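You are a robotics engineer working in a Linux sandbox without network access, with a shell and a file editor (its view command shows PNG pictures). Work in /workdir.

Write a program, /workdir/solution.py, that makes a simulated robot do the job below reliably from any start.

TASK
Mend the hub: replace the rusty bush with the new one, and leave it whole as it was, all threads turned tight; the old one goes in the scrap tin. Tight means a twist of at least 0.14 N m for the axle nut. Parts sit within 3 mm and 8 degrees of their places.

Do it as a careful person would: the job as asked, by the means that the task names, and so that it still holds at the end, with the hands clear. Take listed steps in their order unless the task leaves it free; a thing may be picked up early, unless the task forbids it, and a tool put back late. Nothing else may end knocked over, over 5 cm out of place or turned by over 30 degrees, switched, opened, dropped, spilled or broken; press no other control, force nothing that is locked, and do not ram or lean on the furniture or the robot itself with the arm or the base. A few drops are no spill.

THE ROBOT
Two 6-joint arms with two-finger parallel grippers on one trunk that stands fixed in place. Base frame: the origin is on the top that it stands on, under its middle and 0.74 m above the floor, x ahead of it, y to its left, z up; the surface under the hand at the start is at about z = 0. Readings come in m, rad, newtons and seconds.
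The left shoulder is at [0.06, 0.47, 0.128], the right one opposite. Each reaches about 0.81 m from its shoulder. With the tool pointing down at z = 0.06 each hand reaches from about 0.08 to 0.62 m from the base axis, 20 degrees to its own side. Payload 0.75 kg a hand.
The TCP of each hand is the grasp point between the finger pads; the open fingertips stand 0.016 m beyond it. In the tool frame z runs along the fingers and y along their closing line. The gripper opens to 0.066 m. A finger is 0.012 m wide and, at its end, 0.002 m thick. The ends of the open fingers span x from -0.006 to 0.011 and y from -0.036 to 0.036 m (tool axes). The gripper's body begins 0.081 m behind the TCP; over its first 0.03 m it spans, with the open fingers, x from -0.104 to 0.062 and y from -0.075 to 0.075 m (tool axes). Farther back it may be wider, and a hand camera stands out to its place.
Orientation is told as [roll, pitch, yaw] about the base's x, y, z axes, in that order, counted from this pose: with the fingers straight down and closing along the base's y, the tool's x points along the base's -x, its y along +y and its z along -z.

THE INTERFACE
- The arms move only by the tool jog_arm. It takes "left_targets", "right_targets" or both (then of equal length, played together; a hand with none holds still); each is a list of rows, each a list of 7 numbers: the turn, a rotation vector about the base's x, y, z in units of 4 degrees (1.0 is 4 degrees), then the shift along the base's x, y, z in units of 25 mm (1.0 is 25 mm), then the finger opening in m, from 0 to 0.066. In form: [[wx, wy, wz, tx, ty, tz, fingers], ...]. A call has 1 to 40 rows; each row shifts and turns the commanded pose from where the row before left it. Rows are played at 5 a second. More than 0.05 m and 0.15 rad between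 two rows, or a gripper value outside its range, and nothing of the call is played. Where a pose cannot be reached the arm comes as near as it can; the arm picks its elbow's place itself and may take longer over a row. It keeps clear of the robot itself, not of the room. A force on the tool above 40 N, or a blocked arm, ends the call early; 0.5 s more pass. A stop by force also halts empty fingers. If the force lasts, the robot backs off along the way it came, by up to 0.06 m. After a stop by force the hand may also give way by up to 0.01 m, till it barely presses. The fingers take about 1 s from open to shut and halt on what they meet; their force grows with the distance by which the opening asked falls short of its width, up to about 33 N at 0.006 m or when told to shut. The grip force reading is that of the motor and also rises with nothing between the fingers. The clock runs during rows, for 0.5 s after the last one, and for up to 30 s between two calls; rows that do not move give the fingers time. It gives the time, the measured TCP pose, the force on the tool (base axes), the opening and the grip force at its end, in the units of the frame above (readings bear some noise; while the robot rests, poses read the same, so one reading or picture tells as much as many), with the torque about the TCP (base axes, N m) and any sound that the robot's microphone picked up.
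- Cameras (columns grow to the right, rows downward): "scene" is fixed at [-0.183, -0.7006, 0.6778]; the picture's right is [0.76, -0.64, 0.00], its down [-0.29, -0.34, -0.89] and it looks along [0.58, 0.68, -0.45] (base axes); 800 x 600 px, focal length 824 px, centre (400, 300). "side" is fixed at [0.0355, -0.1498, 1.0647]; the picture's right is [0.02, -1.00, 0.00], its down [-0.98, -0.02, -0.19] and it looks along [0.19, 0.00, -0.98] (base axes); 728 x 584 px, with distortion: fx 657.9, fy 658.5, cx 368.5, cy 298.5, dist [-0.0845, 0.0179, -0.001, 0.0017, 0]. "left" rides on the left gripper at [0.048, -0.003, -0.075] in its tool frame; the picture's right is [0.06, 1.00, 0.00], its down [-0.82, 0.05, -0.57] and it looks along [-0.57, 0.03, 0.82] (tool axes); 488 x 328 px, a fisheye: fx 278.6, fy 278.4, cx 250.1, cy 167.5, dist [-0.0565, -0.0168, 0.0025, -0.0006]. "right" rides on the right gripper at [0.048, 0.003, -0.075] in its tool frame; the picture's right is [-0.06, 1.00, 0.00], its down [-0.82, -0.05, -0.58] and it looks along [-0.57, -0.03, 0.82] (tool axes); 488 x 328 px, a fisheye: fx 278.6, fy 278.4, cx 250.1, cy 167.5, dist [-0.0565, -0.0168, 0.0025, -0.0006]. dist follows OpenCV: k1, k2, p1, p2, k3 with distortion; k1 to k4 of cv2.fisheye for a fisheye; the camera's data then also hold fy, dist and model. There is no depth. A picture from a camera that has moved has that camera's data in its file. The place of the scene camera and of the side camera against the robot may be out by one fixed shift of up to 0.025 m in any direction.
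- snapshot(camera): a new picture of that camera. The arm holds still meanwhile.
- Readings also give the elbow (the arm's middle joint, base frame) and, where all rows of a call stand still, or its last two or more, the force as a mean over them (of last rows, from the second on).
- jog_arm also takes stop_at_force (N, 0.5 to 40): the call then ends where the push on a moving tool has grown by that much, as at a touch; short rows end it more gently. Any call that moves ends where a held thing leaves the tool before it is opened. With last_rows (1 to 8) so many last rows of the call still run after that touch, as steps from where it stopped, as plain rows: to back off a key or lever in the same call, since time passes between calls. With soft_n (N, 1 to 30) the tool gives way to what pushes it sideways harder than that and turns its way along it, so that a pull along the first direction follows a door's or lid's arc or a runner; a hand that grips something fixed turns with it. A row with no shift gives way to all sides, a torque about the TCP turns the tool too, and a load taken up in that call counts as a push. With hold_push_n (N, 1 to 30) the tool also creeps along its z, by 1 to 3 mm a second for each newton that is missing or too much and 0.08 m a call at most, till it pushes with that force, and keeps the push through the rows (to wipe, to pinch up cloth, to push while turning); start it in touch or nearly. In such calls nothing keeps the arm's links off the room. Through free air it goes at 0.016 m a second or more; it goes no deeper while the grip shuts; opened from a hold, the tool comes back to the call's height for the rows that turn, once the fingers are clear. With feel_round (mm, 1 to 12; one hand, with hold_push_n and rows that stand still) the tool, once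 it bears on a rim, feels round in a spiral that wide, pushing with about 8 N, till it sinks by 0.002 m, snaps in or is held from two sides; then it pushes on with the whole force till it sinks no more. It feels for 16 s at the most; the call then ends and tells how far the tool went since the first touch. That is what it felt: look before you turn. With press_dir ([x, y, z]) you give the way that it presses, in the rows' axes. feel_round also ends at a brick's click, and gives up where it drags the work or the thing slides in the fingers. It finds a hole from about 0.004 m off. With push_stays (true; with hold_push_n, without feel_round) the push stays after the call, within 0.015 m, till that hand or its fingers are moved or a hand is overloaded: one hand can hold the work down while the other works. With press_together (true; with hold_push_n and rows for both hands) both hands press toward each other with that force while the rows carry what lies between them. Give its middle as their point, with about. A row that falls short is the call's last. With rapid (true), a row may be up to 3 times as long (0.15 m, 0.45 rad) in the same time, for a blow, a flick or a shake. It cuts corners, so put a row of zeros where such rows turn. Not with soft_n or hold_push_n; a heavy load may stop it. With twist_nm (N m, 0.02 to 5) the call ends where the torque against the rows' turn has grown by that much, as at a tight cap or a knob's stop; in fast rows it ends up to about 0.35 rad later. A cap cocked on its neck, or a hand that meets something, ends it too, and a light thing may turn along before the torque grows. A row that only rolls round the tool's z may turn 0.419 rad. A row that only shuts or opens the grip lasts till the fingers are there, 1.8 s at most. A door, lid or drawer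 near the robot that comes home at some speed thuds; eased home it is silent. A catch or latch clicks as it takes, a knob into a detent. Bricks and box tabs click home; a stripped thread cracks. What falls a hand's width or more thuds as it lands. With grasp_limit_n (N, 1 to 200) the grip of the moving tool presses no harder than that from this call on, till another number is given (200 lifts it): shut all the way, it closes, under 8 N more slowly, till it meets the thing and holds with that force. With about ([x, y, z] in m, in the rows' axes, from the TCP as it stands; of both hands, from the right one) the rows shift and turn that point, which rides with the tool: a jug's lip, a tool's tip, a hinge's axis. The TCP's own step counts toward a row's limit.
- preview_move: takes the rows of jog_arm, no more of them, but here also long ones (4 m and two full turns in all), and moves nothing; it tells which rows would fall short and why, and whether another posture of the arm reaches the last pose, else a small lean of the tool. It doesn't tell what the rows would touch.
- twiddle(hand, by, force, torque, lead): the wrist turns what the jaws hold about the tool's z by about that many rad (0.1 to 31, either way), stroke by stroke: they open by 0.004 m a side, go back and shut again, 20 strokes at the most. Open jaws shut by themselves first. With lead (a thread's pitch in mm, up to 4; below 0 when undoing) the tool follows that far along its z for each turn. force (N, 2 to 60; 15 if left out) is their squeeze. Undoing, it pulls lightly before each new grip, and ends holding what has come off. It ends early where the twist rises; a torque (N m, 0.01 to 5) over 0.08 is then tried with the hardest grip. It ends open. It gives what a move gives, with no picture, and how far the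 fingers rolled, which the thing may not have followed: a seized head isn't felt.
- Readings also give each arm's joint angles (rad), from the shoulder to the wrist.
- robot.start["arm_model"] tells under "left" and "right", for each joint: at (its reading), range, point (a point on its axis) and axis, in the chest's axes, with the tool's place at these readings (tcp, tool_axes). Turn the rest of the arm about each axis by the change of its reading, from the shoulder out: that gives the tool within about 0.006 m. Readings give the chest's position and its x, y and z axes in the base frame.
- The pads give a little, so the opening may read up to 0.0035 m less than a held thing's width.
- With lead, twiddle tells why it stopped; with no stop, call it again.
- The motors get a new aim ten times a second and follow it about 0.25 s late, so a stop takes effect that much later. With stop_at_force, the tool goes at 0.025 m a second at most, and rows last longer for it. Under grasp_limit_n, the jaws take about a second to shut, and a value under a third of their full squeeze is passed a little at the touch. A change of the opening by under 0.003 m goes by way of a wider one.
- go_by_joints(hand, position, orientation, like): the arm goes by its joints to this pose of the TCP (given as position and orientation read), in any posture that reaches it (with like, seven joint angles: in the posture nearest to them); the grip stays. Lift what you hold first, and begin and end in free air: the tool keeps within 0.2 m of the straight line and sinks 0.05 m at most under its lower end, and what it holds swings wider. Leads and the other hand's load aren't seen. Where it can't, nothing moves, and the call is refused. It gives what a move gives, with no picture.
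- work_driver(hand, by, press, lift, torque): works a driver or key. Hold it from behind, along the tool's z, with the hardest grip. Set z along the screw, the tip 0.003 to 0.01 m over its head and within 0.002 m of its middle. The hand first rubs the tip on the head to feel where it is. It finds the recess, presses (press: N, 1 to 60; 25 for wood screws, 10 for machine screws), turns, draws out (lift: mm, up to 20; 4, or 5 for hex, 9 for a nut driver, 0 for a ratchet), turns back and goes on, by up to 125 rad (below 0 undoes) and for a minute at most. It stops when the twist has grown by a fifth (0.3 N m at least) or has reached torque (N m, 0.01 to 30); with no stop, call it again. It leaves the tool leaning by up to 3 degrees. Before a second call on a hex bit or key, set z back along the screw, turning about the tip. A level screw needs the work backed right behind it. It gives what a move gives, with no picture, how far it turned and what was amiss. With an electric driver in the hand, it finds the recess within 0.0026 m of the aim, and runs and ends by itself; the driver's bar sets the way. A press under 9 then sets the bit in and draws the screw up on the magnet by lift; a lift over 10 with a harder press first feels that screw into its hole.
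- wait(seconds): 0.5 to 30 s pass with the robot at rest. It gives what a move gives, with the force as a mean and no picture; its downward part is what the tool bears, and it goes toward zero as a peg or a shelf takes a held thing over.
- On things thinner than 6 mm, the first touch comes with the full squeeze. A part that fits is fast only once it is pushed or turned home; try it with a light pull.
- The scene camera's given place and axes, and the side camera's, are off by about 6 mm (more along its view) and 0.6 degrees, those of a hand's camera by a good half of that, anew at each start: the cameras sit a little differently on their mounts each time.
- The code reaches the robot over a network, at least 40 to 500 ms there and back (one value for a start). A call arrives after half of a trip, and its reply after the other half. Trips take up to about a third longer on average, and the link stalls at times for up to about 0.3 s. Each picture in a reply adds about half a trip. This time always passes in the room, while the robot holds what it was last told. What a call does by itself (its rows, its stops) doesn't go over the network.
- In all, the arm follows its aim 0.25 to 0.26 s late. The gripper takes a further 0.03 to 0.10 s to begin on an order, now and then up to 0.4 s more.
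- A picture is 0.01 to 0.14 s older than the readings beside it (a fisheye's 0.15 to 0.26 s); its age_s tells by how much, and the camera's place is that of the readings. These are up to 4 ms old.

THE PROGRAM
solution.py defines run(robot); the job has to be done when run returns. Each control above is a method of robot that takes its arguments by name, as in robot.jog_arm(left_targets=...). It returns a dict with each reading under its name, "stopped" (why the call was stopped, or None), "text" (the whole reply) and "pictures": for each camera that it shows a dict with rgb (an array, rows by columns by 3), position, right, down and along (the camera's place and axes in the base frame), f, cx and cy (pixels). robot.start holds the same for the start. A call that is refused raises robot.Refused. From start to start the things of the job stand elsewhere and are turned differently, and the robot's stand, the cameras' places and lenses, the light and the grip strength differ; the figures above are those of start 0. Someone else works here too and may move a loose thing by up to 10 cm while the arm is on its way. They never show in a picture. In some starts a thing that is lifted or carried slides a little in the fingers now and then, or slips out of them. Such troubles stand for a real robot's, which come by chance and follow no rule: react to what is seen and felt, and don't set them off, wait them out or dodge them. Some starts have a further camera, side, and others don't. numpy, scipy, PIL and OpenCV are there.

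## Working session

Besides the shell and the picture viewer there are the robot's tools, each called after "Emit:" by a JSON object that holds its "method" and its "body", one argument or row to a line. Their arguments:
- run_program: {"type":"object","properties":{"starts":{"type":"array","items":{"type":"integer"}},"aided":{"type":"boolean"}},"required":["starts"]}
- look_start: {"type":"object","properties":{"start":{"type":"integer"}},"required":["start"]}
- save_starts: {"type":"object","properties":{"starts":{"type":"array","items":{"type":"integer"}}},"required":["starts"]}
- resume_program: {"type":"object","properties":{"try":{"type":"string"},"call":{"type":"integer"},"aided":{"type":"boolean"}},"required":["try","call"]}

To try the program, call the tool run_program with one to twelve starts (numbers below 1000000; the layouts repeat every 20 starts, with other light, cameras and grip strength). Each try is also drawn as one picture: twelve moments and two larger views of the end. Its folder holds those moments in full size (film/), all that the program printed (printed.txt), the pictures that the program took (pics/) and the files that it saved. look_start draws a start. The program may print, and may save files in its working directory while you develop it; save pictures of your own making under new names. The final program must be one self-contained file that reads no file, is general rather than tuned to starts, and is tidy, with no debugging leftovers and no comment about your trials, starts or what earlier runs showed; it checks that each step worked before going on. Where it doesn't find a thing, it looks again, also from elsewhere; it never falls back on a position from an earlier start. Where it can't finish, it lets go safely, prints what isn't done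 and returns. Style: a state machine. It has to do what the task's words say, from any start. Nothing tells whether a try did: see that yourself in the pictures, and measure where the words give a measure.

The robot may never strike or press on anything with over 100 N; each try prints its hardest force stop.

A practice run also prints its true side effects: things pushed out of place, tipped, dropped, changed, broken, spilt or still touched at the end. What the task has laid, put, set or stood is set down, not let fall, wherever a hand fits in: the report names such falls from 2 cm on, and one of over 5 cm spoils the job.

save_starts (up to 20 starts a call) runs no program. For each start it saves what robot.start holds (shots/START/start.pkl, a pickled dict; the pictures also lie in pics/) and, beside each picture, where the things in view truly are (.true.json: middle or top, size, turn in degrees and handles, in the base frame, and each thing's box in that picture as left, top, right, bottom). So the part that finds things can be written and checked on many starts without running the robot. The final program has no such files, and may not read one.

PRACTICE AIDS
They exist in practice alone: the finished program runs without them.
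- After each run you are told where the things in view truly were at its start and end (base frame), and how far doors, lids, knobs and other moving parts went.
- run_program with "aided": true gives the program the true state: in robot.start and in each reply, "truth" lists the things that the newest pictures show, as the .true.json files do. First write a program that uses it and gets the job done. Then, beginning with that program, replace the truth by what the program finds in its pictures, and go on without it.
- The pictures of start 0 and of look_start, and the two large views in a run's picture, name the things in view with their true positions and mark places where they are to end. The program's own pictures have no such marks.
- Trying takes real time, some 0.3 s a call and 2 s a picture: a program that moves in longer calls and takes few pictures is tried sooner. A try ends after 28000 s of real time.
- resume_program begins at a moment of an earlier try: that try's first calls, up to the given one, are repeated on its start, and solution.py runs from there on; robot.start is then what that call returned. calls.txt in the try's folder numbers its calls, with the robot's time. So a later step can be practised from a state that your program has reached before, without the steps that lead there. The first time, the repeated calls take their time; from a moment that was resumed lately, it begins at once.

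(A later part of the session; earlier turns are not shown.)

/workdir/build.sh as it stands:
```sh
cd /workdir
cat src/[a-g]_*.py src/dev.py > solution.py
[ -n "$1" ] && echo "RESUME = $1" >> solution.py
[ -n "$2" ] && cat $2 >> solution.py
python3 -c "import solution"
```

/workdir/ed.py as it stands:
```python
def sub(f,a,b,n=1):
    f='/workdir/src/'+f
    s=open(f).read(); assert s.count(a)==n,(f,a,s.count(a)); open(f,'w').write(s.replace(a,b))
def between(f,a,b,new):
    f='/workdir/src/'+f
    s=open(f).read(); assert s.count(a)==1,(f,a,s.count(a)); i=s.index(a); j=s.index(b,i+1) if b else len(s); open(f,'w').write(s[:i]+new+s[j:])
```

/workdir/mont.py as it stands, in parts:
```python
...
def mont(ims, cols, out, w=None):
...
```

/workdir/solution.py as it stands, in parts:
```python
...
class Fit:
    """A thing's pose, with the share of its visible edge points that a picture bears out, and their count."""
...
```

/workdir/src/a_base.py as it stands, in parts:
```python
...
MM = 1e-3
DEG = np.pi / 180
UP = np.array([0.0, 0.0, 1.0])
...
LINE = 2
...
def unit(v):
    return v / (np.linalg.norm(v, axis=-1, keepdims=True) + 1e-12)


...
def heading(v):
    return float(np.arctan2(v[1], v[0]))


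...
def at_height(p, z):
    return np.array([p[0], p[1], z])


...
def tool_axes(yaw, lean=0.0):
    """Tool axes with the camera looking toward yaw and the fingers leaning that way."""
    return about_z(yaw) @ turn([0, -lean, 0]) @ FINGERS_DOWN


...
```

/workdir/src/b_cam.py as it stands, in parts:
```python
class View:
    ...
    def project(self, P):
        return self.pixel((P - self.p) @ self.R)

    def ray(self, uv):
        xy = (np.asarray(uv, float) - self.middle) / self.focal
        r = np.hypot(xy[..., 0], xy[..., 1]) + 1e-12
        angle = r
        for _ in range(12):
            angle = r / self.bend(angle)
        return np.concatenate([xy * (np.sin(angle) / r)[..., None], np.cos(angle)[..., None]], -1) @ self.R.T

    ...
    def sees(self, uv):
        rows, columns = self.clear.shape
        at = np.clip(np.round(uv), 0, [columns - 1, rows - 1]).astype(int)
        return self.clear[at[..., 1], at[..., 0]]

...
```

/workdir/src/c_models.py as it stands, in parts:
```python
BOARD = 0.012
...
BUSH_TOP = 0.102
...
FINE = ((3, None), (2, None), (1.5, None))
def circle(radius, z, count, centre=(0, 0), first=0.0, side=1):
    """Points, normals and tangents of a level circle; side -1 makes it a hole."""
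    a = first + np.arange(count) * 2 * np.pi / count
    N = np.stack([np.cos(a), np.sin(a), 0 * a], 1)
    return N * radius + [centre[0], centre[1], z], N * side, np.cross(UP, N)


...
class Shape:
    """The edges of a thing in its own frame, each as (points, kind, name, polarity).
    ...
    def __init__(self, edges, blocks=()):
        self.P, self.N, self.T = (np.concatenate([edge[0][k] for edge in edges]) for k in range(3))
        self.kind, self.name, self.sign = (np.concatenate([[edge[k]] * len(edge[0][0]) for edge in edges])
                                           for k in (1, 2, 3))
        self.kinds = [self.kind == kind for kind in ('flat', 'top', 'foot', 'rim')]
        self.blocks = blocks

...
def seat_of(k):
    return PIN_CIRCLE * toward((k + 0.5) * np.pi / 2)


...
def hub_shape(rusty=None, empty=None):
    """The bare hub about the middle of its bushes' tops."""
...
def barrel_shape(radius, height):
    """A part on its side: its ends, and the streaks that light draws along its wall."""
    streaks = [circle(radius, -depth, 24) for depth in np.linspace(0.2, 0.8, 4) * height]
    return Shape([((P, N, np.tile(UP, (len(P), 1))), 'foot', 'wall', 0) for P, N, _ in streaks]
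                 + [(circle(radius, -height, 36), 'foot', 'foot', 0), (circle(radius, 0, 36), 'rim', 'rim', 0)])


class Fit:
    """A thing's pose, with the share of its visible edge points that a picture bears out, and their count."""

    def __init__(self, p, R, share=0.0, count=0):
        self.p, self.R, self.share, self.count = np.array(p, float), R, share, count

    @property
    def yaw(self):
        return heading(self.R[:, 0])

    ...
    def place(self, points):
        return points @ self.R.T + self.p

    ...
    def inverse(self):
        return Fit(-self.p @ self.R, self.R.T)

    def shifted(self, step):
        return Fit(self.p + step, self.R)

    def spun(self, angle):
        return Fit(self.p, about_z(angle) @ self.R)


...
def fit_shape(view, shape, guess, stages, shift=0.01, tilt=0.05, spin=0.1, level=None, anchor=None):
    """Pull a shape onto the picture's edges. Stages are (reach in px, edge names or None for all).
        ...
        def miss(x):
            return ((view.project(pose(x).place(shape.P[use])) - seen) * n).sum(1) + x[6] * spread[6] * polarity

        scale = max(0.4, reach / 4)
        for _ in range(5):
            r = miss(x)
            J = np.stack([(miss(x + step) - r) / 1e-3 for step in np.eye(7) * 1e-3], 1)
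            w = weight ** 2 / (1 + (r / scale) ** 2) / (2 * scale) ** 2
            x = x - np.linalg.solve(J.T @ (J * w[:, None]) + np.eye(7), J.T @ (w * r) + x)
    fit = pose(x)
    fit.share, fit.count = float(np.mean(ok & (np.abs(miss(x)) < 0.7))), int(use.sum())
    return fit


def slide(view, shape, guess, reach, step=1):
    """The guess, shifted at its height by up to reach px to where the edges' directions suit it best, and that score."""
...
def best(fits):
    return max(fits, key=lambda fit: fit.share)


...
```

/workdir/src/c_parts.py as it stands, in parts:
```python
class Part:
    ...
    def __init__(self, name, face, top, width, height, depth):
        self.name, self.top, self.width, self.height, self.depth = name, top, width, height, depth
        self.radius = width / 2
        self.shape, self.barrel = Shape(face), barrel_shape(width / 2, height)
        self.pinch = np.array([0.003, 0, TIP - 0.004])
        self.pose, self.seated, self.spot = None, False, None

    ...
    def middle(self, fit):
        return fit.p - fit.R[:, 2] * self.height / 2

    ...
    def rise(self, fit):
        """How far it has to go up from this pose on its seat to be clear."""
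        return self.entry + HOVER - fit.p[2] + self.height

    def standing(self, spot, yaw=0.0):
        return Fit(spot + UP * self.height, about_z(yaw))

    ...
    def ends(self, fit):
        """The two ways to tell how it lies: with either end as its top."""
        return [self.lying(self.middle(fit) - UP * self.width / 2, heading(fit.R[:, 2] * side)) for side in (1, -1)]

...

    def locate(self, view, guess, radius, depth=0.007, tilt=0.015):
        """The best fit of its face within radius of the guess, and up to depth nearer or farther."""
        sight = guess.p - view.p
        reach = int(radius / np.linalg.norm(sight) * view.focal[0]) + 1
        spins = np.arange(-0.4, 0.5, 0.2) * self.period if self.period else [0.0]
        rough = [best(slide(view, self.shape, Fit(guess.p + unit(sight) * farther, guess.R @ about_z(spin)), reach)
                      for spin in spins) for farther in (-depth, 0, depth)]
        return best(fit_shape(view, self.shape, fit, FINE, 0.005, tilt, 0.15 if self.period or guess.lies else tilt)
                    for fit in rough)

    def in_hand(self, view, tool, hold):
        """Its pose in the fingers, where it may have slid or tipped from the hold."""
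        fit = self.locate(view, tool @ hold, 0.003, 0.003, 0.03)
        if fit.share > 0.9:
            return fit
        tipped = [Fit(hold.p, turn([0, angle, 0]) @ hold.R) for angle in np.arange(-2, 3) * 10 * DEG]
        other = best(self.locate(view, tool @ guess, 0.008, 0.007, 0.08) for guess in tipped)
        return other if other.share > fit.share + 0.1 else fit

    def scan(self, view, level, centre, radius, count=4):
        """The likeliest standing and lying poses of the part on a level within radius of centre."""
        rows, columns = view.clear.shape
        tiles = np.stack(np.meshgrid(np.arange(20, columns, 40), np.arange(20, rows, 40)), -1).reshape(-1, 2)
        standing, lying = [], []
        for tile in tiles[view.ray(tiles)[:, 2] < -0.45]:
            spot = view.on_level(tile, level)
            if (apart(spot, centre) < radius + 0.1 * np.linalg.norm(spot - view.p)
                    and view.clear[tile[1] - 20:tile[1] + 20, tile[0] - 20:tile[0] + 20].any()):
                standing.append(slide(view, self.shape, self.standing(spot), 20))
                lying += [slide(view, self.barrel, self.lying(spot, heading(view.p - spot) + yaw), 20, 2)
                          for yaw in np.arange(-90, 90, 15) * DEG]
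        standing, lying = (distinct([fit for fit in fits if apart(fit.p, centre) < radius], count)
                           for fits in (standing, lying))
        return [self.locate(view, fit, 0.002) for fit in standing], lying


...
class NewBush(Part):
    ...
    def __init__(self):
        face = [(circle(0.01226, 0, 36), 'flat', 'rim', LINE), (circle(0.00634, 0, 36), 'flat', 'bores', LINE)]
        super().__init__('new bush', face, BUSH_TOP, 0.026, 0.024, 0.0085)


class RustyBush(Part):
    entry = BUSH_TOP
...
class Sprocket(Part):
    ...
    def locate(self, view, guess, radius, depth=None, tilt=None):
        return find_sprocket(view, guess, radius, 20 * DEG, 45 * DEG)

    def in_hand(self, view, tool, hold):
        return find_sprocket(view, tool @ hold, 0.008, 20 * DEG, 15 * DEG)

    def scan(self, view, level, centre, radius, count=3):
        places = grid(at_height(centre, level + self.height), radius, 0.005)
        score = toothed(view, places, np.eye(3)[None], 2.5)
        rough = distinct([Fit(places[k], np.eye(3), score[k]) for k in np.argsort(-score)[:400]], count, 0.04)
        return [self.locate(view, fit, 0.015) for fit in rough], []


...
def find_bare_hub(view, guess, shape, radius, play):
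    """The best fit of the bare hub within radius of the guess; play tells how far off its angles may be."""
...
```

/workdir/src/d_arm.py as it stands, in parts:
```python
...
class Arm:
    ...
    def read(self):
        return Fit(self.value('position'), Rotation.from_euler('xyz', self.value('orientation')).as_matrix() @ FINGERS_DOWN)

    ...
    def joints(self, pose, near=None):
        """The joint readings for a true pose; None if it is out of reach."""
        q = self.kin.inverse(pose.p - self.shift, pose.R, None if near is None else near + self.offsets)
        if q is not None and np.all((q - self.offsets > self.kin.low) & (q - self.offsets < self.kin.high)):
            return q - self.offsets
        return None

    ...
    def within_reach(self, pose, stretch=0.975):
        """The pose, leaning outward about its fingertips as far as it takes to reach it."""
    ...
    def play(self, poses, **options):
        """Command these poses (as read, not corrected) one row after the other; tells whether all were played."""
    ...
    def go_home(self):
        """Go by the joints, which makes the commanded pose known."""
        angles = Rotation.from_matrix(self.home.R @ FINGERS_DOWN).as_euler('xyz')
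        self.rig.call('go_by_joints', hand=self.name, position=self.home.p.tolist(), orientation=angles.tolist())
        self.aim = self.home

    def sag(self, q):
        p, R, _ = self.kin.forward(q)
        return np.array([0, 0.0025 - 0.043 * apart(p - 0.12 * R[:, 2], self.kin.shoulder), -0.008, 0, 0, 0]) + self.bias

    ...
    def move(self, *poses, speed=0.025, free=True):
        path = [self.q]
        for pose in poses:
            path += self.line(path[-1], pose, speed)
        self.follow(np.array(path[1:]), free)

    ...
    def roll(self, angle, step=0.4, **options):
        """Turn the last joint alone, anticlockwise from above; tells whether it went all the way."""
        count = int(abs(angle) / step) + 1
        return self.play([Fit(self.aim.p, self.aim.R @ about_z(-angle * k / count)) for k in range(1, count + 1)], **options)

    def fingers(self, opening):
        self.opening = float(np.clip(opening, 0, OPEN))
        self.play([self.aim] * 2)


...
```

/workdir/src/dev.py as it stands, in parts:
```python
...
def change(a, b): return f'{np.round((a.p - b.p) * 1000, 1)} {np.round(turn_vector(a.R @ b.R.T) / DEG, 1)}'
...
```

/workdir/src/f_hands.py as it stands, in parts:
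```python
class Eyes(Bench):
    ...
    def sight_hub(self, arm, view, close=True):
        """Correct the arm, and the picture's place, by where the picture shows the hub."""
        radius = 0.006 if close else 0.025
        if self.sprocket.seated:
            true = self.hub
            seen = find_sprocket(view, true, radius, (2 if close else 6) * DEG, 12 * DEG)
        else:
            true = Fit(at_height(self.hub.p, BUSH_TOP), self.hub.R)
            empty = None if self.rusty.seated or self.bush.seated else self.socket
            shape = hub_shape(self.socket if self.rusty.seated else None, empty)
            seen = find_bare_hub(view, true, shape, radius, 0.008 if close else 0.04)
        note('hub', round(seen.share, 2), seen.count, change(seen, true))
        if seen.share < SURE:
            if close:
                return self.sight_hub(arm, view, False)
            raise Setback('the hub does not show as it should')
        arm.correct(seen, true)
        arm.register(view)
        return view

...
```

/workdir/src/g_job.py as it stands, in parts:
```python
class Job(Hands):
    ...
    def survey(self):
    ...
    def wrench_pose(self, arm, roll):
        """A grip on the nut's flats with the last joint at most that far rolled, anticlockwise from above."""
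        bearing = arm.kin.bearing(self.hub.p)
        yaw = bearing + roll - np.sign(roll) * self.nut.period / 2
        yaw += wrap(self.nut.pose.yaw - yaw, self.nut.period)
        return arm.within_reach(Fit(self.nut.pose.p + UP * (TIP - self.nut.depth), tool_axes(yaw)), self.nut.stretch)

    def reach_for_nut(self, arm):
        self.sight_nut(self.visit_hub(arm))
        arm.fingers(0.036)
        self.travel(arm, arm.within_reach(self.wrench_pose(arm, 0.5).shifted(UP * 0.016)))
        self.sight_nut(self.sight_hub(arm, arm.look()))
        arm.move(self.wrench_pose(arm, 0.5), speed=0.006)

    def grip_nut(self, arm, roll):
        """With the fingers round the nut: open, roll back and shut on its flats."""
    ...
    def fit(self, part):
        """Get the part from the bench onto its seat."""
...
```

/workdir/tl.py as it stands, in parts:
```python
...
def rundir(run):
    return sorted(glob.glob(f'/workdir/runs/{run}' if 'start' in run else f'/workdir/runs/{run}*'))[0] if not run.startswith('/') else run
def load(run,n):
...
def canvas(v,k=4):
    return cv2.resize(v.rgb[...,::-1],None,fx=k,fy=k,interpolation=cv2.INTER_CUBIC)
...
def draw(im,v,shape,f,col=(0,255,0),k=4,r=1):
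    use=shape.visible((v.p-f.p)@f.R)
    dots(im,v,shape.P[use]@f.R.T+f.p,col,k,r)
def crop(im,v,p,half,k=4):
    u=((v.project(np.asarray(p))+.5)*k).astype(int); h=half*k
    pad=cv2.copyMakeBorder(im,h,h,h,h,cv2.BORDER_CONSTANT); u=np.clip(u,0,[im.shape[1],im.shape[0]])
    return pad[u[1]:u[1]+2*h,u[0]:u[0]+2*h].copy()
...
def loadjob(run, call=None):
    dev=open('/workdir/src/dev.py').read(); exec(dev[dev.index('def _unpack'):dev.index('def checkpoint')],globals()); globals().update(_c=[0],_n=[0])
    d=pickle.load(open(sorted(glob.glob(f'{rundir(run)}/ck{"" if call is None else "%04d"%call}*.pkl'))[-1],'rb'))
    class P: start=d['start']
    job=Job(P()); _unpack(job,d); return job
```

```bash
cd /workdir; cat > e.py <<'E'
from ed import *
sub('c_models.py','''    fit.share, fit.count = float(np.mean(ok & (np.abs(miss(x)) < 0.7))), int(use.sum())
''','''    fit.share = np.sum(ok & (np.abs(miss(x)) < 0.7)) / max(use.sum(), len(use) / 5)
''')
sub('c_models.py','''with the share of its visible edge points that a picture bears out, and their count."""''','''with the share of its visible edge points that a picture bears out."""''')
sub('c_models.py','''share=0.0, count=0):
        self.p, self.R, self.share, self.count = np.array(p, float), R, share, count''','''share=0.0):
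        self.p, self.R, self.share = np.array(p, float), R, share''')
sub('f_hands.py',"round(seen.share, 2), seen.count, ","round(seen.share, 2), ")
sub('c_parts.py','''        self.shape, self.barrel = Shape(face), barrel_shape(width / 2, height)
''','''        self.face, self.barrel = Shape(face), barrel_shape(width / 2, height)
        self.end = Shape(face + [(circle(width / 2, -height, 36), 'foot', 'foot', 0)])
''')
between('c_parts.py','    def locate(self, view, guess, radius, depth=0.007, tilt=0.015):','    def in_hand(self, view, tool, hold):\n        """','''    def locate(self, view, guess, radius, depth=0.007, tilt=0.015):
        """The best fit of its face within radius of the guess, and up to depth nearer or farther."""
        sight = guess.p - view.p
        reach = int(radius / np.linalg.norm(sight) * view.focal[0]) + 1
        if guess.lies:
            shape, spins = self.end, np.arange(-3, 4) * 8 * DEG
        else:
            shape, spins = self.face, np.arange(-0.4, 0.5, 0.2) * self.period if self.period else [0.0]
        rough = [best(slide(view, shape, guess.shifted(unit(sight) * farther).spun(spin), reach) for spin in spins)
                 for farther in (-depth, 0, depth)]
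        return best(fit_shape(view, shape, fit, FINE, 0.005, tilt, 0.15 if len(spins) > 1 else tilt) for fit in rough)

''')
sub('c_parts.py','slide(view, self.shape, self.standing(spot), 20)','slide(view, self.face, self.standing(spot), 20)')
sub('c_parts.py','''        super().__init__('new bush', face, BUSH_TOP, 0.026, 0.024, 0.0085)
''','''        super().__init__('new bush', face, BUSH_TOP, 0.026, 0.024, 0.0085)
        self.end = Shape([(circle(0.0114, 0, 36), 'flat', 'rim', 1), (circle(0.0068, 0, 24, side=-1), 'flat', 'bores', 1),
                          (circle(0.013, -0.024, 36), 'foot', 'foot', 0)])
''')
E
python3 e.py; cat > t.py <<'E'
from tl import *
ims=[]
job=loadjob('029_start7',11); b=job.bush
for n0,n in ((6,7),(8,9),(11,12)):
    v0=load('029_start7',n0); v=load('029_start7',n)
    g=b.scan(v0,BOARD/2,np.array([0.18,0.18,0]),0.05)[1][0]
    e=min(b.ends(g),key=lambda e:e.R[0,2]); 
    f=b.locate(v,e,0.015); print(f.share,f.p,heading(f.R[:,2])/DEG,[round(o.locate(v,f,0.002).share,2) for o in (job.nut,job.spacer)])
    im=canvas(v,6); draw(im,v,b.end,f,k=6); ims.append(crop(im,v,b.middle(f),40,6))
    for ro in (0.011,0.0112,0.0114,0.0116,0.0118):
        out=[]
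        for ri in (0.0064,0.0066,0.0068,0.007):
            sh=Shape([(circle(ro, 0, 36), 'flat', 'rim', 1), (circle(ri, 0, 24, side=-1), 'flat', 'bores', 1),(circle(0.013, -0.024, 36), 'foot', 'foot', 0)])
            q=fit_shape(v,sh,f,FINE,0.005,0.015,0.15); out.append((round(float(q.share),2),round(float(q.p[2]*1000),1)))
        print(ro,out)
mont(ims,3,'v/a.png')
S=job.sprocket
for n,c in ((85,(.36,-.14)),):
    v=load('029_start14',n); print(n,[(np.round(f.p,3),round(f.share,2)) for f in S.scan(v,0.006,np.r_[c,0],0.17)[0]])
E
python3 t.py
```

```text
0.8289473684210527 [0.1671 0.1669 0.013 ] 176.7439817719654 [np.float64(0.54), np.float64(0.7)]
0.011 [(0.72, 14.3), (0.75, 13.9), (0.75, 13.5), (0.72, 13.0)]
0.0112 [(0.75, 14.1), (0.8, 13.7), (0.82, 13.2), (0.82, 12.8)]
0.0114 [(0.78, 13.6), (0.83, 13.3), (0.83, 12.8), (0.82, 12.4)]
0.0116 [(0.83, 13.1), (0.84, 12.8), (0.87, 12.3), (0.87, 11.9)]
0.0118 [(0.82, 12.6), (0.86, 12.3), (0.86, 11.8), (0.86, 11.4)]
0.8552631578947368 [0.168  0.1667 0.0122] 177.91506471663283 [np.float64(0.56), np.float64(0.8)]
0.011 [(0.72, 12.7), (0.79, 12.7), (0.78, 12.4), (0.78, 12.0)]
0.0112 [(0.71, 12.4), (0.82, 12.4), (0.8, 12.1), (0.82, 11.8)]
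0.0114 [(0.74, 12.2), (0.86, 12.0), (0.88, 11.7), (0.86, 11.4)]
0.0116 [(0.74, 11.9), (0.86, 11.7), (0.88, 11.3), (0.89, 11.1)]
0.0118 [(0.76, 11.5), (0.88, 11.1), (0.91, 10.8), (0.91, 10.5)]
0.9078947368421053 [0.1673 0.1664 0.0129] 177.47857015973366 [np.float64(0.47), np.float64(0.75)]
0.011 [(0.8, 14.5), (0.8, 14.1), (0.8, 13.6), (0.8, 13.2)]
0.0112 [(0.82, 14.1), (0.83, 13.7), (0.87, 13.4), (0.86, 13.0)]
0.0114 [(0.84, 13.6), (0.86, 13.3), (0.87, 12.9), (0.88, 12.6)]
0.0116 [(0.87, 12.9), (0.89, 12.6), (0.89, 12.3), (0.89, 12.0)]
0.0118 [(0.84, 12.2), (0.89, 12.0), (0.91, 11.7), (0.91, 11.3)]
85 [(array([ 0.317, -0.033,  0.039]), np.float64(0.1)), (array([ 0.386, -0.087,  0.032]), np.float64(0.19)), (array([ 0.277, -0.213,  0.052]), np.float64(0.23))]
```

View /workdir/v/a.png

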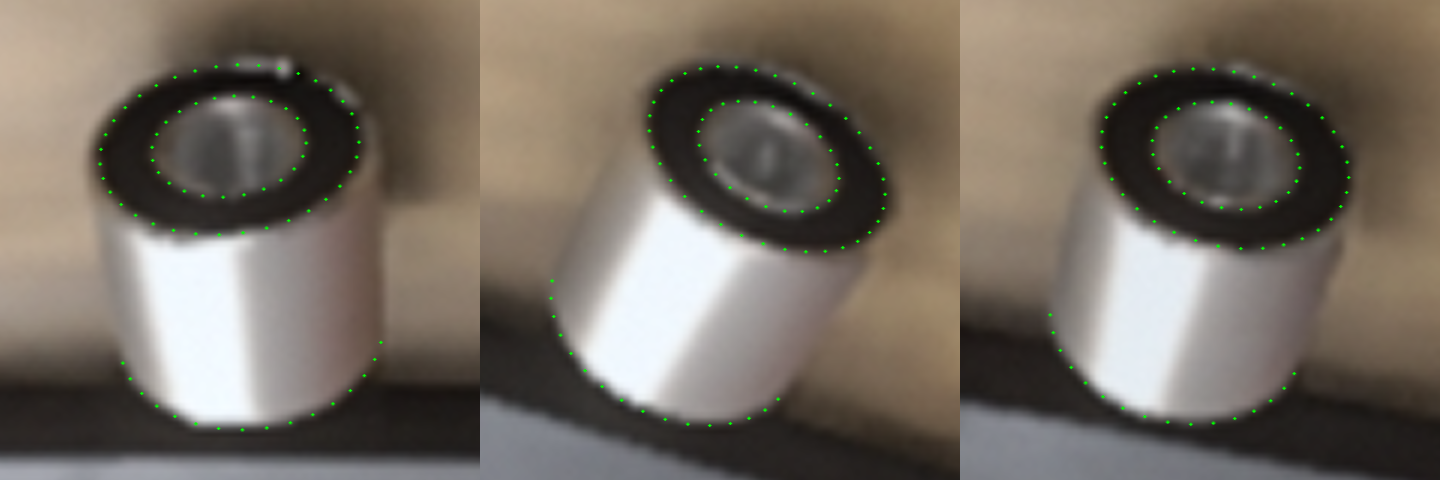

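```bash
cd /workdir; grep -n 'seen height' -B4 runs/025*/trace.txt runs/026*/trace.txt runs/029_start10/trace.txt runs/029_start14/trace.txt | grep 'snap\|seen\|in hand' | cut -c1-120; cat > t.py <<'E'
from tl import *
cases=[('025_start13',None),('029_start10',None),('029_start14',None)]
for run,_ in cases:
    L=open(rundir(run)+'/trace.txt').read().split('\n')
    i=[k for k,l in enumerate(L) if 'seen height' in l][0]
    n=int([l for l in L[i-4:i] if 'snap' in l][0].split('snap')[1].split()[0])
    v=load(run,n); m=v.meta; hub=Fit(*m['hub']); k=m['socket']
    true=Fit(at_height(hub.p,BUSH_TOP),hub.R); seen=find_bare_hub(v,true,hub_shape(None,k),0.006,0.008)
    g=Fit(*m['tool'])@Fit(*m['hold'])
    print(run,n)
    for ro,ri,so,si in ((12.26,6.34,LINE,LINE),(12.1,6.25,LINE,LINE),(12.0,6.2,LINE,LINE),(11.4,6.0,1,LINE),(11.5,6.8,1,-1)):
        sh=Shape([(circle(ro*MM,0,36),'flat','rim',so),(circle(ri*MM,0,36),'flat','bores',si)])
        f=fit_shape(v,sh,g,FINE,0.005,0.03,0.03)
        d=true@seen.inverse()@f
        print('  ',ro,ri,round(f.share,2),np.round((d.p-at_height(hub.place(seat_of(k)),BUSH_TOP))*1000,1))
E
python3 t.py
```

```text
runs/025_start13/trace.txt-35-250 snap55 l
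runs/025_start13/trace.txt-36-   # in hand new bush 0.87 [ 0.2 -0.1 -0.3] [ 0.4  0.4 -0. ]
runs/025_start13/trace.txt:38:   # seen height -1.0
runs/026_start13/trace.txt-44-333 snap69 l
runs/026_start13/trace.txt-45-   # in hand spacer 0.74 [-0.2  0.3  0.7] [ 2.8  1.7 -0. ]
runs/026_start13/trace.txt:47:   # seen height 1.8
runs/026_start13/trace.txt-90-365 snap76 l
runs/026_start13/trace.txt-91-   # in hand axle nut 0.87 [ 0.1 -0.1 -0.3] [-0.3 -0.   0.5]
runs/026_start13/trace.txt:93:   # seen height 2.6
runs/029_start10/trace.txt-360-266 snap56 l
runs/029_start10/trace.txt-361-   # in hand new bush 0.97 [ 0.1 -0.2 -0.3] [ 0.3  0.3 -0. ]
runs/029_start10/trace.txt:363:   # seen height -1.3
runs/029_start10/trace.txt-474-355 snap72 l
runs/029_start10/trace.txt-475-   # in hand spacer 0.67 [-0.2 -0.6  2.7] [ 0.4  0.6 -0. ]
runs/029_start10/trace.txt:477:   # seen height 3.4
runs/029_start10/trace.txt-532-395 snap81 l
runs/029_start10/trace.txt-533-   # in hand axle nut 0.98 [-0.  -0.  -0.2] [ 0.5 -0.6  0.8]
runs/029_start10/trace.txt:535:   # seen height 1.4
runs/029_start14/trace.txt-455-331 snap67 l
runs/029_start14/trace.txt-456-   # in hand new bush 0.75 [-0.  -0.1  0.1] [ 0.6 -0.2  0. ]
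runs/029_start14/trace.txt:458:   # seen height -1.7
025_start13 55
   12.26 6.34 0.87 [ 0.8 -1.6 -1. ]
   12.1 6.25 0.87 [ 0.4 -1.1  0.1]
   12.0 6.2 0.87 [ 0.2 -0.8  0.8]
   11.4 6.0 0.97 [-0.4 -0.   2.4]
   11.5 6.8 0.97 [ 0.4 -1.   0.2]
029_start10 56
   12.26 6.34 0.95 [ 0.7 -1.7 -1.4]
   12.1 6.25 0.95 [ 0.4 -1.1 -0.3]
   12.0 6.2 0.95 [ 0.2 -0.8  0.3]
   11.4 6.0 0.98 [-0.6  0.3  2.4]
   11.5 6.8 0.89 [ 0.5 -1.3 -0.7]
029_start14 67
   12.26 6.34 0.72 [ 0.   0.8 -1.8]
   12.1 6.25 0.73 [ 0.   0.4 -0.7]
   12.0 6.2 0.7 [0.  0.1 0.1]
   11.4 6.0 0.85 [-0.  -0.5  1.9]
   11.5 6.8 0.87 [ 0.   0.3 -0.1]
```

```bash
cd /workdir; cat > t.py <<'E'
from tl import *
A=NewBush(); A.face=Shape([(circle(0.01203,0,36),'flat','rim',LINE),(circle(0.0062,0,36),'flat','bores',LINE)])
B=NewBush(); B.face=Shape([(circle(0.01145,0,36),'flat','rim',1),(circle(0.00675,0,36,side=-1),'flat','bores',1)])
for run in sorted(glob.glob('runs/02[2-9]*')):
    run=os.path.basename(run)
    for f in sorted(glob.glob(f'runs/{run}/snap*.pkl')):
        n=int(f[-7:-4]); v=load(run,n); m=v.meta
        if 'poses' not in m: continue
        if m['part']=='new bush': g=Fit(*m['tool'])@Fit(*m['hold']); kind='hand'
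        elif m['poses'].get('new bush'): g=Fit(*m['poses']['new bush']); kind='seat' if g.p[2]>0.09 else 'bench'
        else: continue
        if kind=='seat' and m['poses']['sprocket'][0][2]>0.09: continue
        uv=v.project(g.p)
        if not v.sees(uv) or np.linalg.norm(g.p-v.p)>0.3 or v.ray(uv)[2]>-0.6: continue
        a,b=(P.locate(v,g,0.008) for P in (A,B))
        print(run,n,kind,round(np.linalg.norm(g.p-v.p),2),round(a.share,2),round(b.share,2),np.round([a.p[2]*1000,b.p[2]*1000],1))
E
python3 t.py
```

```text
022_start13 44 bench 0.24 0.99 1.0 [37.8 37.5]
022_start13 48 bench 0.25 1.0 1.0 [38.9 41.3]
022_start13 50 bench 0.23 0.9 1.0 [36.6 37.7]
022_start13 51 bench 0.15 1.0 1.0 [38.2 37.8]
023_start13 51 bench 0.15 1.0 1.0 [38.  37.6]
023_start13 52 bench 0.11 1.0 1.0 [38.1 38.4]
023_start13 53 hand 0.1 1.0 1.0 [68.1 68.2]
024_start13 51 bench 0.15 1.0 1.0 [39.  38.9]
024_start13 52 bench 0.11 1.0 1.0 [38.1 38.3]
024_start13 53 hand 0.1 1.0 0.98 [68.1 68.3]
024_start13 54 hand 0.09 0.84 0.98 [133.  133.2]
025_start13 51 bench 0.15 1.0 1.0 [38.3 38. ]
025_start13 52 bench 0.11 1.0 1.0 [38.2 38.3]
025_start13 53 hand 0.1 1.0 1.0 [67.8 67.9]
025_start13 54 hand 0.09 0.89 1.0 [136.4 136.6]
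025_start13 55 hand 0.09 0.87 0.97 [101.9 102. ]
025_start13 56 seat 0.17 0.75 1.0 [101.9 102.7]
025_start13 57 seat 0.19 0.68 0.97 [ 99.8 101. ]
025_start13 61 seat 0.18 0.19 0.28 [108.1 102.3]
029_start10 51 bench 0.14 1.0 1.0 [26.4 26.7]
029_start10 52 bench 0.11 0.99 1.0 [26.3 26.8]
029_start10 53 hand 0.09 1.0 0.97 [57.5 57.6]
029_start10 54 hand 0.09 0.88 0.93 [133.1 133.2]
029_start10 55 hand 0.09 0.92 0.92 [134.2 134.1]
029_start10 56 hand 0.09 0.97 0.92 [101.5 101.3]
029_start10 57 seat 0.16 0.86 1.0 [101.8 103. ]
029_start10 59 seat 0.18 0.83 1.0 [103.2 103. ]
029_start10 63 seat 0.18 0.0 0.03 [108.3 108.4]
029_start10 64 seat 0.17 0.0 0.0 [108.3 108.3]
029_start10 65 seat 0.17 0.0 0.06 [108.3 107. ]
029_start14 47 bench 0.3 1.0 1.0 [33.4 34.2]
029_start14 51 bench 0.3 0.93 1.0 [38.3 36.5]
029_start14 54 bench 0.3 0.9 1.0 [36.6 35.6]
029_start14 55 bench 0.14 1.0 1.0 [37.  37.4]
029_start14 56 bench 0.11 1.0 1.0 [37.1 37.4]
029_start14 57 hand 0.1 1.0 1.0 [64.3 64.3]
029_start14 58 hand 0.09 0.77 0.98 [134.9 134.6]
029_start14 59 hand 0.09 0.74 0.94 [135.4 135.5]
029_start14 60 hand 0.09 0.72 0.97 [133.9 133.8]
029_start14 61 hand 0.09 0.74 0.94 [135.3 135.2]
029_start14 62 hand 0.1 0.7 0.9 [136.6 136.8]
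029_start14 63 hand 0.09 0.7 0.92 [128.4 128.3]
029_start14 64 hand 0.09 0.78 0.94 [137.  136.8]
029_start14 65 hand 0.09 0.82 0.94 [139.2 139.2]
029_start14 66 hand 0.09 0.8 0.9 [136.  136.3]
029_start14 67 hand 0.09 0.79 0.9 [101.6 101.8]
029_start14 68 seat 0.16 0.83 1.0 [101.5 101.7]
029_start14 70 seat 0.18 0.82 1.0 [ 99.2 103.2]
029_start14 75 seat 0.19 0.88 1.0 [102.  101.7]
029_start14 78 seat 0.2 0.13 0.11 [109.2 108.4]
029_start14 88 seat 0.19 0.96 1.0 [ 98. 100.]
029_start14 97 seat 0.19 0.69 1.0 [97.2 99.8]
029_start14 106 seat 0.19 0.81 1.0 [101.3 100.6]
029_start14 111 seat 0.19 0.83 1.0 [ 98.1 100.2]
```

```bash
cd /workdir; for s in 14 8 10; do echo start $s; awk '/===== take_off_nut/{p=1} /===== take_off_spacer/{p=0} p' runs/029_start$s/trace.txt | grep '# nut\|slipped\|in hand\|=====' | cut -c1-60 | tr '\n' ';' | sed 's/   # //g'; echo; done; awk '/===== run_nut_down/{p=1} p' runs/029_start10/trace.txt | grep '# nut\|# grip' | cut -c1-60 | tr '\n' ';' | sed 's/   # //g'; echo; grep -h '# grip' runs/029*/trace.txt | tr '\n' ';' | sed 's/   # grip//g'; sed -n '44,66p' runs/029_start10/trace.txt | cut -c1-130
```

```text
start 14
===== take_off_nut at call 19;nut 0.84 [ 0.1 -0.  -0.4] 20;nut 0.93 [-0.   0.1  0.2] 20;nut 0.93 [0.1 0.  0.2] 20;nut 0.88 [0.2 0.1 1.5] 35;nut 0.88 [0.1 0.  2.4] 34;nut 0.81 [0.1 0.  3.3] 35;nut 0.88 [0.2 0.  4.6] 35;nut 0.95 [0.  0.1 5.4] 36;nut 0.9 [0.  0.1 6.7] 35;nut 0.83 [-0.1  0.2  6.4] 33;take_off_nut: the axle nut slipped out;===== take_off_nut at call 89;nut seated 0.89 [ 0.1 -0.   0.6] [  0.    0.  -47.1];nut 0.95 [-0.1  0.1  6.4] 34;nut 0.86 [ 0.1 -0.1  6.6] 35;nut 0.9 [0.  0.1 7.7] 34;nut 0.81 [-0.3  0.1  7. ] 34;in hand axle nut 0.83 [-0.9 -0.6  2.2] [-0.1 -0.8 -0.5];in hand axle nut 0.81 [ 0.6  0.2 -0.9] [0.2 0.5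 0.2];in hand axle nut 0.91 [ 0.1 -0.1 -0.2] [0.1 0.4 0.2];in hand axle nut 0.85 [-0.  0. -0.] [ 0.3  0.8 -0.2];===== take_off_nut at call 153;
start 8
===== take_off_nut at call 19;nut 0.95 [-0.   0.1 -0.6] 57;nut 0.71 [-0.1  0.   0.2] -1;nut 0.72 [ 0.3 -0.1  0.2] 56;nut 0.81 [ 0.3 -0.   0.7] 30;nut 0.9 [0.4 0.  2.1] 30;nut 0.9 [0.1 0.  3.1] 29;nut 0.95 [ 0.2 -0.   4.1] 29;nut 0.98 [0.2 0.  5.2] 29;nut 0.95 [0.2 0.  6.2] 29;nut 0.88 [0.3 0.  7.3] 28;nut 0.78 [-0.3  0.3  6.9] 31;in hand axle nut 0.77 [-0.5 -0.3  0.7] [-0.2  0.   1.8];in hand axle nut 0.89 [-0.5 -0.2  0.7] [0.5 0.6 0.8];
start 10
===== take_off_nut at call 23;nut 0.83 [ 0.  -0.  -0.1] 34;nut 0.98 [-0.1 -0.   0.2] 33;nut 0.88 [-0.1  0.1  0.1] 33;nut 0.81 [-0.  -0.   1.6] 40;nut 0.86 [-0.  -0.   2.6] 40;nut 0.84 [-0.   0.   3.8] 40;nut 0.76 [-0.1 -0.   4.3] 40;nut 0.79 [-0.  -0.   5.6] 40;nut 0.84 [-0.1  0.   6.6] 40;nut 0.81 [-0.   0.   7.9] 40;nut 0.69 [-0.1 -0.1  8.1] 40;in hand axle nut 0.79 [ 0.1 -0.4 -0.8] [-0.1  0.7 -0.1];in hand axle nut 0.9 [-0.3  0.2  0.4] [ 0.5  0.2 -0.1];
nut 0.83 [-0.  -0.1  6.7] 35;nut 0.83 [-0.1  0.   6.9] 33;nut 0.79 [-0.4  0.1  8.3] 32;grip [-0.7  1.4 -3.2] [0.7 0.3 0.2];nut 0.88 [-0.3  0.1  6.9] 25;grip [ 0.4  1.2 -3. ] [ 0.5 -0.   0.1];nut 0.86 [-0.3  0.   6.3] 26;grip [0.1 0.7 0.4] [ 0.2  0.  -0.2];nut 0.93 [-0.3  0.1  5.2] 26;grip [-0.7  1.3  2.2] [0.2 0.1 0. ];nut 0.93 [-0.3  0.1  3.9] 27;grip [-0.4  0.2  0.9] [0.1 0.1 0.1];nut 0.91 [-0.3  0.1  3. ] 26;grip [ 0.3  0.3 -5. ] [0.3 0.4 0.1];nut 0.86 [-0.3  0.   2.3] 26;grip [-0.1  0.1 -0.2] [ 0.   0.  -0.1];nut 0.84 [-0.3  0.1  1. ] 26;grip [-0.6  0.1 -0.7] [ 0.1  0.2 -0.1];nut 0.88 [-0.1  0.3 -0.3] 8;grip [-0.1 -3.   4.7] [-0.8 -0.4  0.6];nut 1.0 [-0.  -0.  -0.8] 5;
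 [-0.2  0.  -0.6] [0.1 0.3 0.2]; [-0.6  0.  -1.6] [ 0.2  0.1 -0.2]; [ 0.4  0.3 -2.3] [ 0.3  0.  -0.1]; [ 0.6 -0.3 -0.1] [-0.3 -0.1 -0.1]; [ 0.1 -0.5 -0.2] [-0.2 -0.   0.2]; [ 0.1 -0.9  1.3] [-0.3 -0.2  0.1]; [-0.1 -0.4  0.3] [-0.1 -0.   0. ]; [0.2 0.  1. ] [ 0.  -0.1 -0.1]; [ 0.3 -0.3  1.9] [-0.1 -0.1 -0.1]; [-0.7  1.4 -3.2] [0.7 0.3 0.2]; [ 0.4  1.2 -3. ] [ 0.5 -0.   0.1]; [0.1 0.7 0.4] [ 0.2  0.  -0.2]; [-0.7  1.3  2.2] [0.2 0.1 0. ]; [-0.4  0.2  0.9] [0.1 0.1 0.1]; [ 0.3  0.3 -5. ] [0.3 0.4 0.1]; [-0.1  0.1 -0.2] [ 0.   0.  -0.1]; [-0.6  0.1 -0.7] [ 0.1  0.2 -0.1]; [-0.1 -3.   4.7] [-0.8 -0.4  0.6]; [0.3 1.8 0.3] [ 0.4 -0.3  0.1]; [ 0.4  0.9 -0.3] [-0.  -0.1  0.1]; [-0.4  0.2 -0.8] [0.  0.2 0.2]; [-0.2 -0.5 -0.5] [-0.1  0.1  0. ]; [ 0.2 -0.5  0.2] [ 0.   0.  -0.1]; [-0.2  0.5 -0.1] [ 0.   0.  -0.1]; [ 0.4  0.3 -0.2] [-0.2 -0.1 -0. ]; [0.2 0.1 0.2] [-0.1  0.1 -0.3]; [-0.6  0.7  0.9] [-1.2  0.3  0.3]; [-0.6 -0.2  1.4] [ 0.4  0.2 -0.1]; [-0.5 -0.1  0.6] [-0.1  0.2 -0. ]; [-0.2  0.3  0. ] [-0.1  0.   0. ]; [ 0.4 -0.5 -0.2] [-0.2  0.  -0. ]; [-0.   0.4 -0.4] [-0.1  0.2 -0. ]; [-0.1  0.6  0.6] [ 0.1 -0.   0. ]; [ 0.2  0.3 -0.2] [ 0.2 -0.2 -1.5]; [0.2 0.  0.7] [-0.1  0.1  0. ]; [ 0.1  0.3 -0.3] [ 0.2 -0.  -0. ]; [ 0.5  0.4 -0.2] [ 0.3 -0.2  0.1];29 82 l [376.2   3.6 172.9] [  1.9  -3.2 -85.9] F [-6 10 -4] Tz 0.03 gap 35.9    
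30 snap12 l
   # hub 0.91 140 [ 1.6 -0.2 -0.6] [-0.   0.2 -0.3]
   # nut 0.98 [-0.1 -0.   0.2] 33
31 86 l [376.5   1.7 161.2] [  1.1  -1.9 -86.9] F [-4  6 -2] Tz 0.01 gap 35.9    
32 87 l [376.5   1.7 161.1] [  1.1  -1.9 -86.9] F [-4  5  0] Tz 0.01 gap 35.9    
33 90 l [377.    1.4 156.6] [  1.1   1.7 156.7] F [  8 -12   5] Tz -0.02 gap 35.9    
34 snap13 l
   # hub 0.95 131 [ 1.2 -2.2  0.9] [-0.1  0.3  0.1]
   # nut 0.88 [-0.1  0.1  0.1] 33
35 92 l [377.6   2.7 157.3] [  1.    2.1 152.9] F [-6  8 -4] Tz 0.0 gap 35.9    
36 94 l [377.6   2.3 160.5] [  1.1   2.3 152.7] F [-1  0  1] Tz 0.0 gap 35.9    
37 96 l [377.2   2.4 159.6] [  1.2   2.2 152.6] F [-11  14  -6] Tz 0.03 gap 35.9    
38 98 l [376.7   2.4 157.5] [  1.2   1.9 152.9] F [-1  3  0] Tz -0.02 gap 35.9    
   # grip [-0.2  0.  -0.6] [0.1 0.3 0.2]
39 100 l [376.8   2.3 157.5] [  1.    2.1 152.9] F [-5  8  0] Tz 0.0 gap 17.7    
40 104 l [375.8   1.5 158.2] [-1.   2.1 99.5] F [  7 -11  10] Tz -0.04 gap 17.7    
41 106 l [376.3   1.2 156.3] [ -1.1   2.2 100. ] F [  7 -11   5] Tz 0.01 gap 35.9    
42 110 l [375.6   2.  157.6] [  1.2   2.  156.6] F [-9 12 -5] Tz -0.02 gap 35.9    
43 snap14 l
   # hub 0.93 135 [-0.1  0.2 -3.2] [0.2 0.  0.2]
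   # nut 0.81 [-0.  -0.   1.6] 40
44 113 l [376.2   2.3 152.9] [  1.4   1.9 159.7] F [-4  5 -5] Tz 0.04 gap 35.9    
```

```bash
cd /workdir; grep -h 'stopped in row' runs/029_start1[04]/trace.txt | cut -c90-900; grep -h -i 'twist_nm\|stopped' runs/029_start10/calls.txt | cut -c1-300 | tail -3; grep -h '^[0-9]* [0-9]* . \[ *2[78][0-9.]* *-*[34][09][0-9.]* *2[456]' runs/029_start1[04]/trace.txt | cut -c1-70
```

```text
': 0.12} stopped in row 6 (left hand): the torque grew by the amount asked; the commanded pose is n {'stopped in row 6 (left hand)': 'the torque grew by the amount asked; the commanded pose is now the measured one'} 
 (right hand): the held thing left the tool; the commanded pose is now the {'stopped in row 6 (right hand)': 'the held thing left the tool; the commanded pose is now the measured one'} 
row 17 (right hand): the held thing left the tool; the commanded pose is now th {'stopped in row 17 (right hand)': 'the held thing left the tool; the commanded pose is now the measured one'} 
ow 28 (right hand): the held thing left the tool; the commanded pose is now th {'heard': 'thud', 'stopped in row 28 (right hand)': 'the held thing left the tool; the commanded pose is now the measured one'} 
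1 2 l [281.2 398.5 246.4] [0.4 1.  0. ] F [ 8 -2  4] Tz -0.01 gap 66.2
2 4 r [ 280.3 -398.7  246.9] [-0.2  1.   0.1] F [5 3 5] Tz -0.01 gap 6
9 26 r [ 283.3 -398.3  250.5] [-0.1 -0.1  0.1] F [6 2 5] Tz -0.02 gap 
152 360 l [280.9 399.4 248.9] [ 0.1  0.  -0. ] F [ 2  0 -3] Tz -0.01 g
199 475 r [ 281.2 -399.9  249.9] [-0.   0.1  0.2] F [ 2  1 -1] Tz -0.0
271 637 l [282.3 399.8 252.4] [-0.1 -0.5 -0.1] F [ 6 -2  4] Tz 0.0 gap
321 754 r [ 284.9 -397.6  252.8] [ 0.4 -0.8  0.4] F [5 3 4] Tz -0.01 g
492 1147 l [282.8 398.8 258.2] [-0.9 -0.3  0.2] F [ 4 -2  2] Tz -0.02 
1 2 l [280.8 399.6 246.6] [ 0.3  1.1 -0.2] F [ 6 -3  5] Tz 0.02 gap 66
2 4 r [ 280.9 -398.6  246.5] [-0.3  0.9  0.1] F [6 3 4] Tz -0.01 gap 6
9 23 r [ 281.6 -398.5  251.4] [-0.  -0.2  0.1] F [3 2 2] Tz -0.04 gap 
20 53 l [281.8 398.8 251.7] [-0.1 -0.2 -0.1] F [ 1 -2  2] Tz 0.03 gap 
223 437 r [ 283.4 -399.3  252.1] [-0.4 -0.5 -0. ] F [5 2 3] Tz 0.01 ga
336 654 l [281.1 399.2 250.9] [-0.1 -0.6 -0.2] F [ 5 -2  4] Tz -0.01 g
452 910 r [ 288.  -400.6  257.9] [-0.9 -1.1  0.2] F [-5 -1 -4] Tz -0.0
453 911 r [ 288.3 -401.   258.2] [-0.9 -1.1  0. ] F [ 1  2 -2] Tz 0.0 
```

```bash
cd /workdir; cat > e.py <<'E'
from ed import *
between('c_parts.py','        face = [(circle(0.01226, 0, 36)','class RustyBush','''        face = [(circle(0.01145, 0, 36), 'flat', 'rim', 1), (circle(0.00675, 0, 36, side=-1), 'flat', 'bores', 1)]
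        super().__init__('new bush', face, BUSH_TOP, 0.026, 0.024, 0.0085)


''')
E
python3 e.py; cat > x_cal.py <<'E'
def experiment(job):
    arm = job.left
    arm.go_home()
    for p in ([0.37, 0.03, 0.22], [0.3, 0.2, 0.15], [0.2, 0.25, 0.25]):
        A = arm.within_reach(Fit(p, tool_axes(-0.8)), 0.97)
        def probe(tag):
            out = []
            for d in (0.02, -0.02):
                arm.move(arm.within_reach(A.shifted(UP * d), 0.985), free=False); arm.move(A, free=False); out.append(arm.q - arm.joints(A))
            print(tag, np.round(np.mean(out, 0) * 1000, 1), change(arm.tool, A))
        arm.move(A); probe('before')
        print('  sag', np.round(arm.sag(arm.q) * 1000, 1), 'aim-read', change(arm.aim, arm.read()))
        for k in range(2):
            before = arm.tool
            ok = arm.roll(1.5, 0.4, twist_nm=0.02)
            print('  stopped', not ok, change(arm.tool, before))
            arm.fingers(0.04); print('  then', change(arm.tool, before))
            probe('after')
        arm.go_home()
E
./build.sh "" x_cal.py
```

```text
(no output)
```

Emit:
{"method": "run_program", "body": {
  "starts": [13]
}}

```text
start 13: the program ran to its end; ended at 132 s after 55 calls; force stops 0; side effects: none; picture: runs/030_start13/film.png
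truly, at the start (base frame, m): rear wheel hub middle [0.321, 0.059, 0.083], turned -94.0 degrees; bush middle [0.256, 0.188, 0.024], turned 72.0 degrees; gold sprocket middle [0.321, 0.059, 0.105], turned -94.0 degrees; axle spacer middle [0.321, 0.059, 0.132], turned -94.0 degrees; axle nut middle [0.321, 0.059, 0.144], turned -94.0 degrees; tin top [0.349, 0.226, 0.016], turned 104.0 degrees; scrap tin middle [0.349, 0.226, 0.027], turned 104.0 degrees; grey job board middle [0.345, 0.027, 0.01], turned -89.0 degrees; orange t-shirt middle [0.458, 0.447, 0.044], its own corners (two of the hem, then the upper outer ends) [[0.552, 0.455, 0.003], [0.448, 0.429, 0.002], [0.539, 0.576, 0.012], [0.527, 0.388, 0.001]], the middle of its top edge [0.348, 0.479, 0.005], 12% lying open; rear hub leaflet middle [0.609, 0.025, 0.133], turned -90.0 degrees
truly, at the end (base frame, m): rear wheel hub middle [0.321, 0.059, 0.083], turned -94.0 degrees; bush middle [0.256, 0.188, 0.024], turned 72.0 degrees; gold sprocket middle [0.321, 0.059, 0.105], turned -94.0 degrees; axle spacer middle [0.321, 0.059, 0.132], turned -94.0 degrees; axle nut middle [0.321, 0.059, 0.144], turned -94.0 degrees; tin top [0.349, 0.226, 0.016], turned 104.0 degrees; orange t-shirt middle [0.458, 0.447, 0.044], its own corners (two of the hem, then the upper outer ends) [[0.552, 0.455, 0.003], [0.448, 0.429, 0.002], [0.539, 0.576, 0.012], [0.527, 0.388, 0.001]], the middle of its top edge [0.348, 0.479, 0.005], 12% lying open; scrap tin middle [0.349, 0.226, 0.027], turned 104.0 degrees; grey job board middle [0.345, 0.027, 0.01], turned -89.0 degrees; rear hub leaflet middle [0.609, 0.025, 0.133], turned -90.0 degrees
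before [-0.3  0.5  4.9 -1.7 -4.6  0.5] [ 0.6 -0.1  0.3] [ 0.  -0.1 -0. ]
  sag [  0.1 -19.3  -9.4  -1.4   0.5   0.7] aim-read [-0.8  1.1 12.8] [-1.4 -0.9  0.1]
  stopped False [-0.  -0.2 -2.7] [-6.4  9.1 85. ]
  then [-0.2 -0.1 -2.6] [-6.4  9.1 85.1]
after [ 0.5 -6.2 15.3 -1.9 -7.2  0.6] [-0.9  1.4  0.6] [ 0.1 -0.   0. ]
  stopped False [-0.3 -0.7  1.4] [-6.6  9.1 84.9]
  then [-0.3 -0.6  1.4] [-6.6  9.1 85. ]
after [-1.  -0.   5.1 -2.9 -0.4 -1.7] [0.1 1.5 1.2] [ 0.1 -0.1  0. ]
before [ 0.9  3.6 -5.6  0.2  3.6  0.2] [ 0.3 -0.6  0.2] [ 0.1  0.1 -0. ]
  sag [  0.  -12.8  -9.2   0.2   0.6   2. ] aim-read [ 1. -1.  7.] [-1.1 -1.   0.1]
  stopped False [ 0.5 -0.3 -0.1] [-0.1 -0.2 85.7]
  then [ 0.5 -0.4 -0.2] [-0.1 -0.2 85.9]
after [ 2.  -0.2  0.  -2.  -2.   3.3] [-0.2 -1.   0.6] [ 0.  -0.2 -0.1]
  stopped False [0.4 0.6 0.1] [-0.2  0.1 85.6]
  then [0.5 0.6 0. ] [-0.2  0.1 85.7]
after [ 0.2 -1.   2.2 -3.3 -1.2  0.8] [-0.   0.8 -0.6] [ 0.1 -0.1 -0.1]
before [-0.6 -4.5 -1.9 -0.5 -1.1  3.1] [0.  0.  0.8] [-0.4 -0.1  0.2]
  sag [  0.6 -10.8  -7.7   0.7   0.    2. ] aim-read [-0.2 -0.1  4.2] [-0.6 -0.5 -0.2]
  stopped False [-0.3 -0.   0.1] [-0.1  0.4 85.6]
  then [-0.3 -0.   0.1] [-0.1  0.4 85.7]
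after [ 1.4 -2.4  1.3 -0.4 -2.7  3.1] [ 0.1 -0.3 -1.1] [-0.1 -0.1  0.1]
  stopped False [-0.5 -0.2  0.2] [-0.1  0.2 85.7]
  then [-0.5 -0.2  0.3] [-0.1  0.2 85.8]
after [ 7.4  1.5 -1.1  2.6 -0.1  5.2] [-1.7 -1.9 -1.4] [ 0.3  0.3 -0.2]
```

```bash
cd /workdir; cat > x_cal.py <<'E'
def experiment(job):
    job.survey()
    arm = job.left
    job.reach_for_nut(arm)
    A = arm.within_reach(job.wrench_pose(arm, 0.5).shifted(UP * 0.04))
    def probe(tag):
        out = []
        for d in (0.02, -0.015):
            arm.move(arm.within_reach(A.shifted(UP * d), 0.985), free=False); arm.move(A, free=False); out.append(arm.q - arm.joints(A))
            print('    ', change(arm.tool, A))
        print(tag, np.round(np.mean(out, 0) * 1000, 1))
    arm.rise(0.03); probe('before')
    for k in range(2):
        arm.move(job.wrench_pose(arm, 0.5), speed=0.006, free=False)
        job.grip_nut(arm, 0.5)
        print('  sag', np.round(arm.sag(arm.q) * 1000, 1), 'aim-read', change(arm.aim, arm.read()))
        before = arm.tool; aim = arm.aim
        ok = arm.roll(-0.3, 0.03, twist_nm=0.06)
        print('  stopped', not ok, change(arm.tool, before), 'old aim - read', change(aim, arm.read()))
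        arm.fingers(0.036); print('  then', change(arm.tool, before))
        arm.rise(0.03); probe('after twist')
        arm.go_home(); job.reach_for_nut(arm); arm.rise(0.03); probe('reset')
    for k in range(2):
        before = arm.tool; aim = arm.aim
        ok = arm.play([arm.aim.shifted(np.array([0, 0.004 * j, 0])) for j in range(1, 8)], stop_at_force=0.5)
        print('  stopped', not ok, change(arm.tool, before), 'old aim - read', change(aim, arm.read()))
        probe('after force')
        arm.rise(0.03); arm.go_home(); job.reach_for_nut(arm); arm.rise(0.03); probe('reset')
E
./build.sh "" x_cal.py
```

```text
(no output)
```

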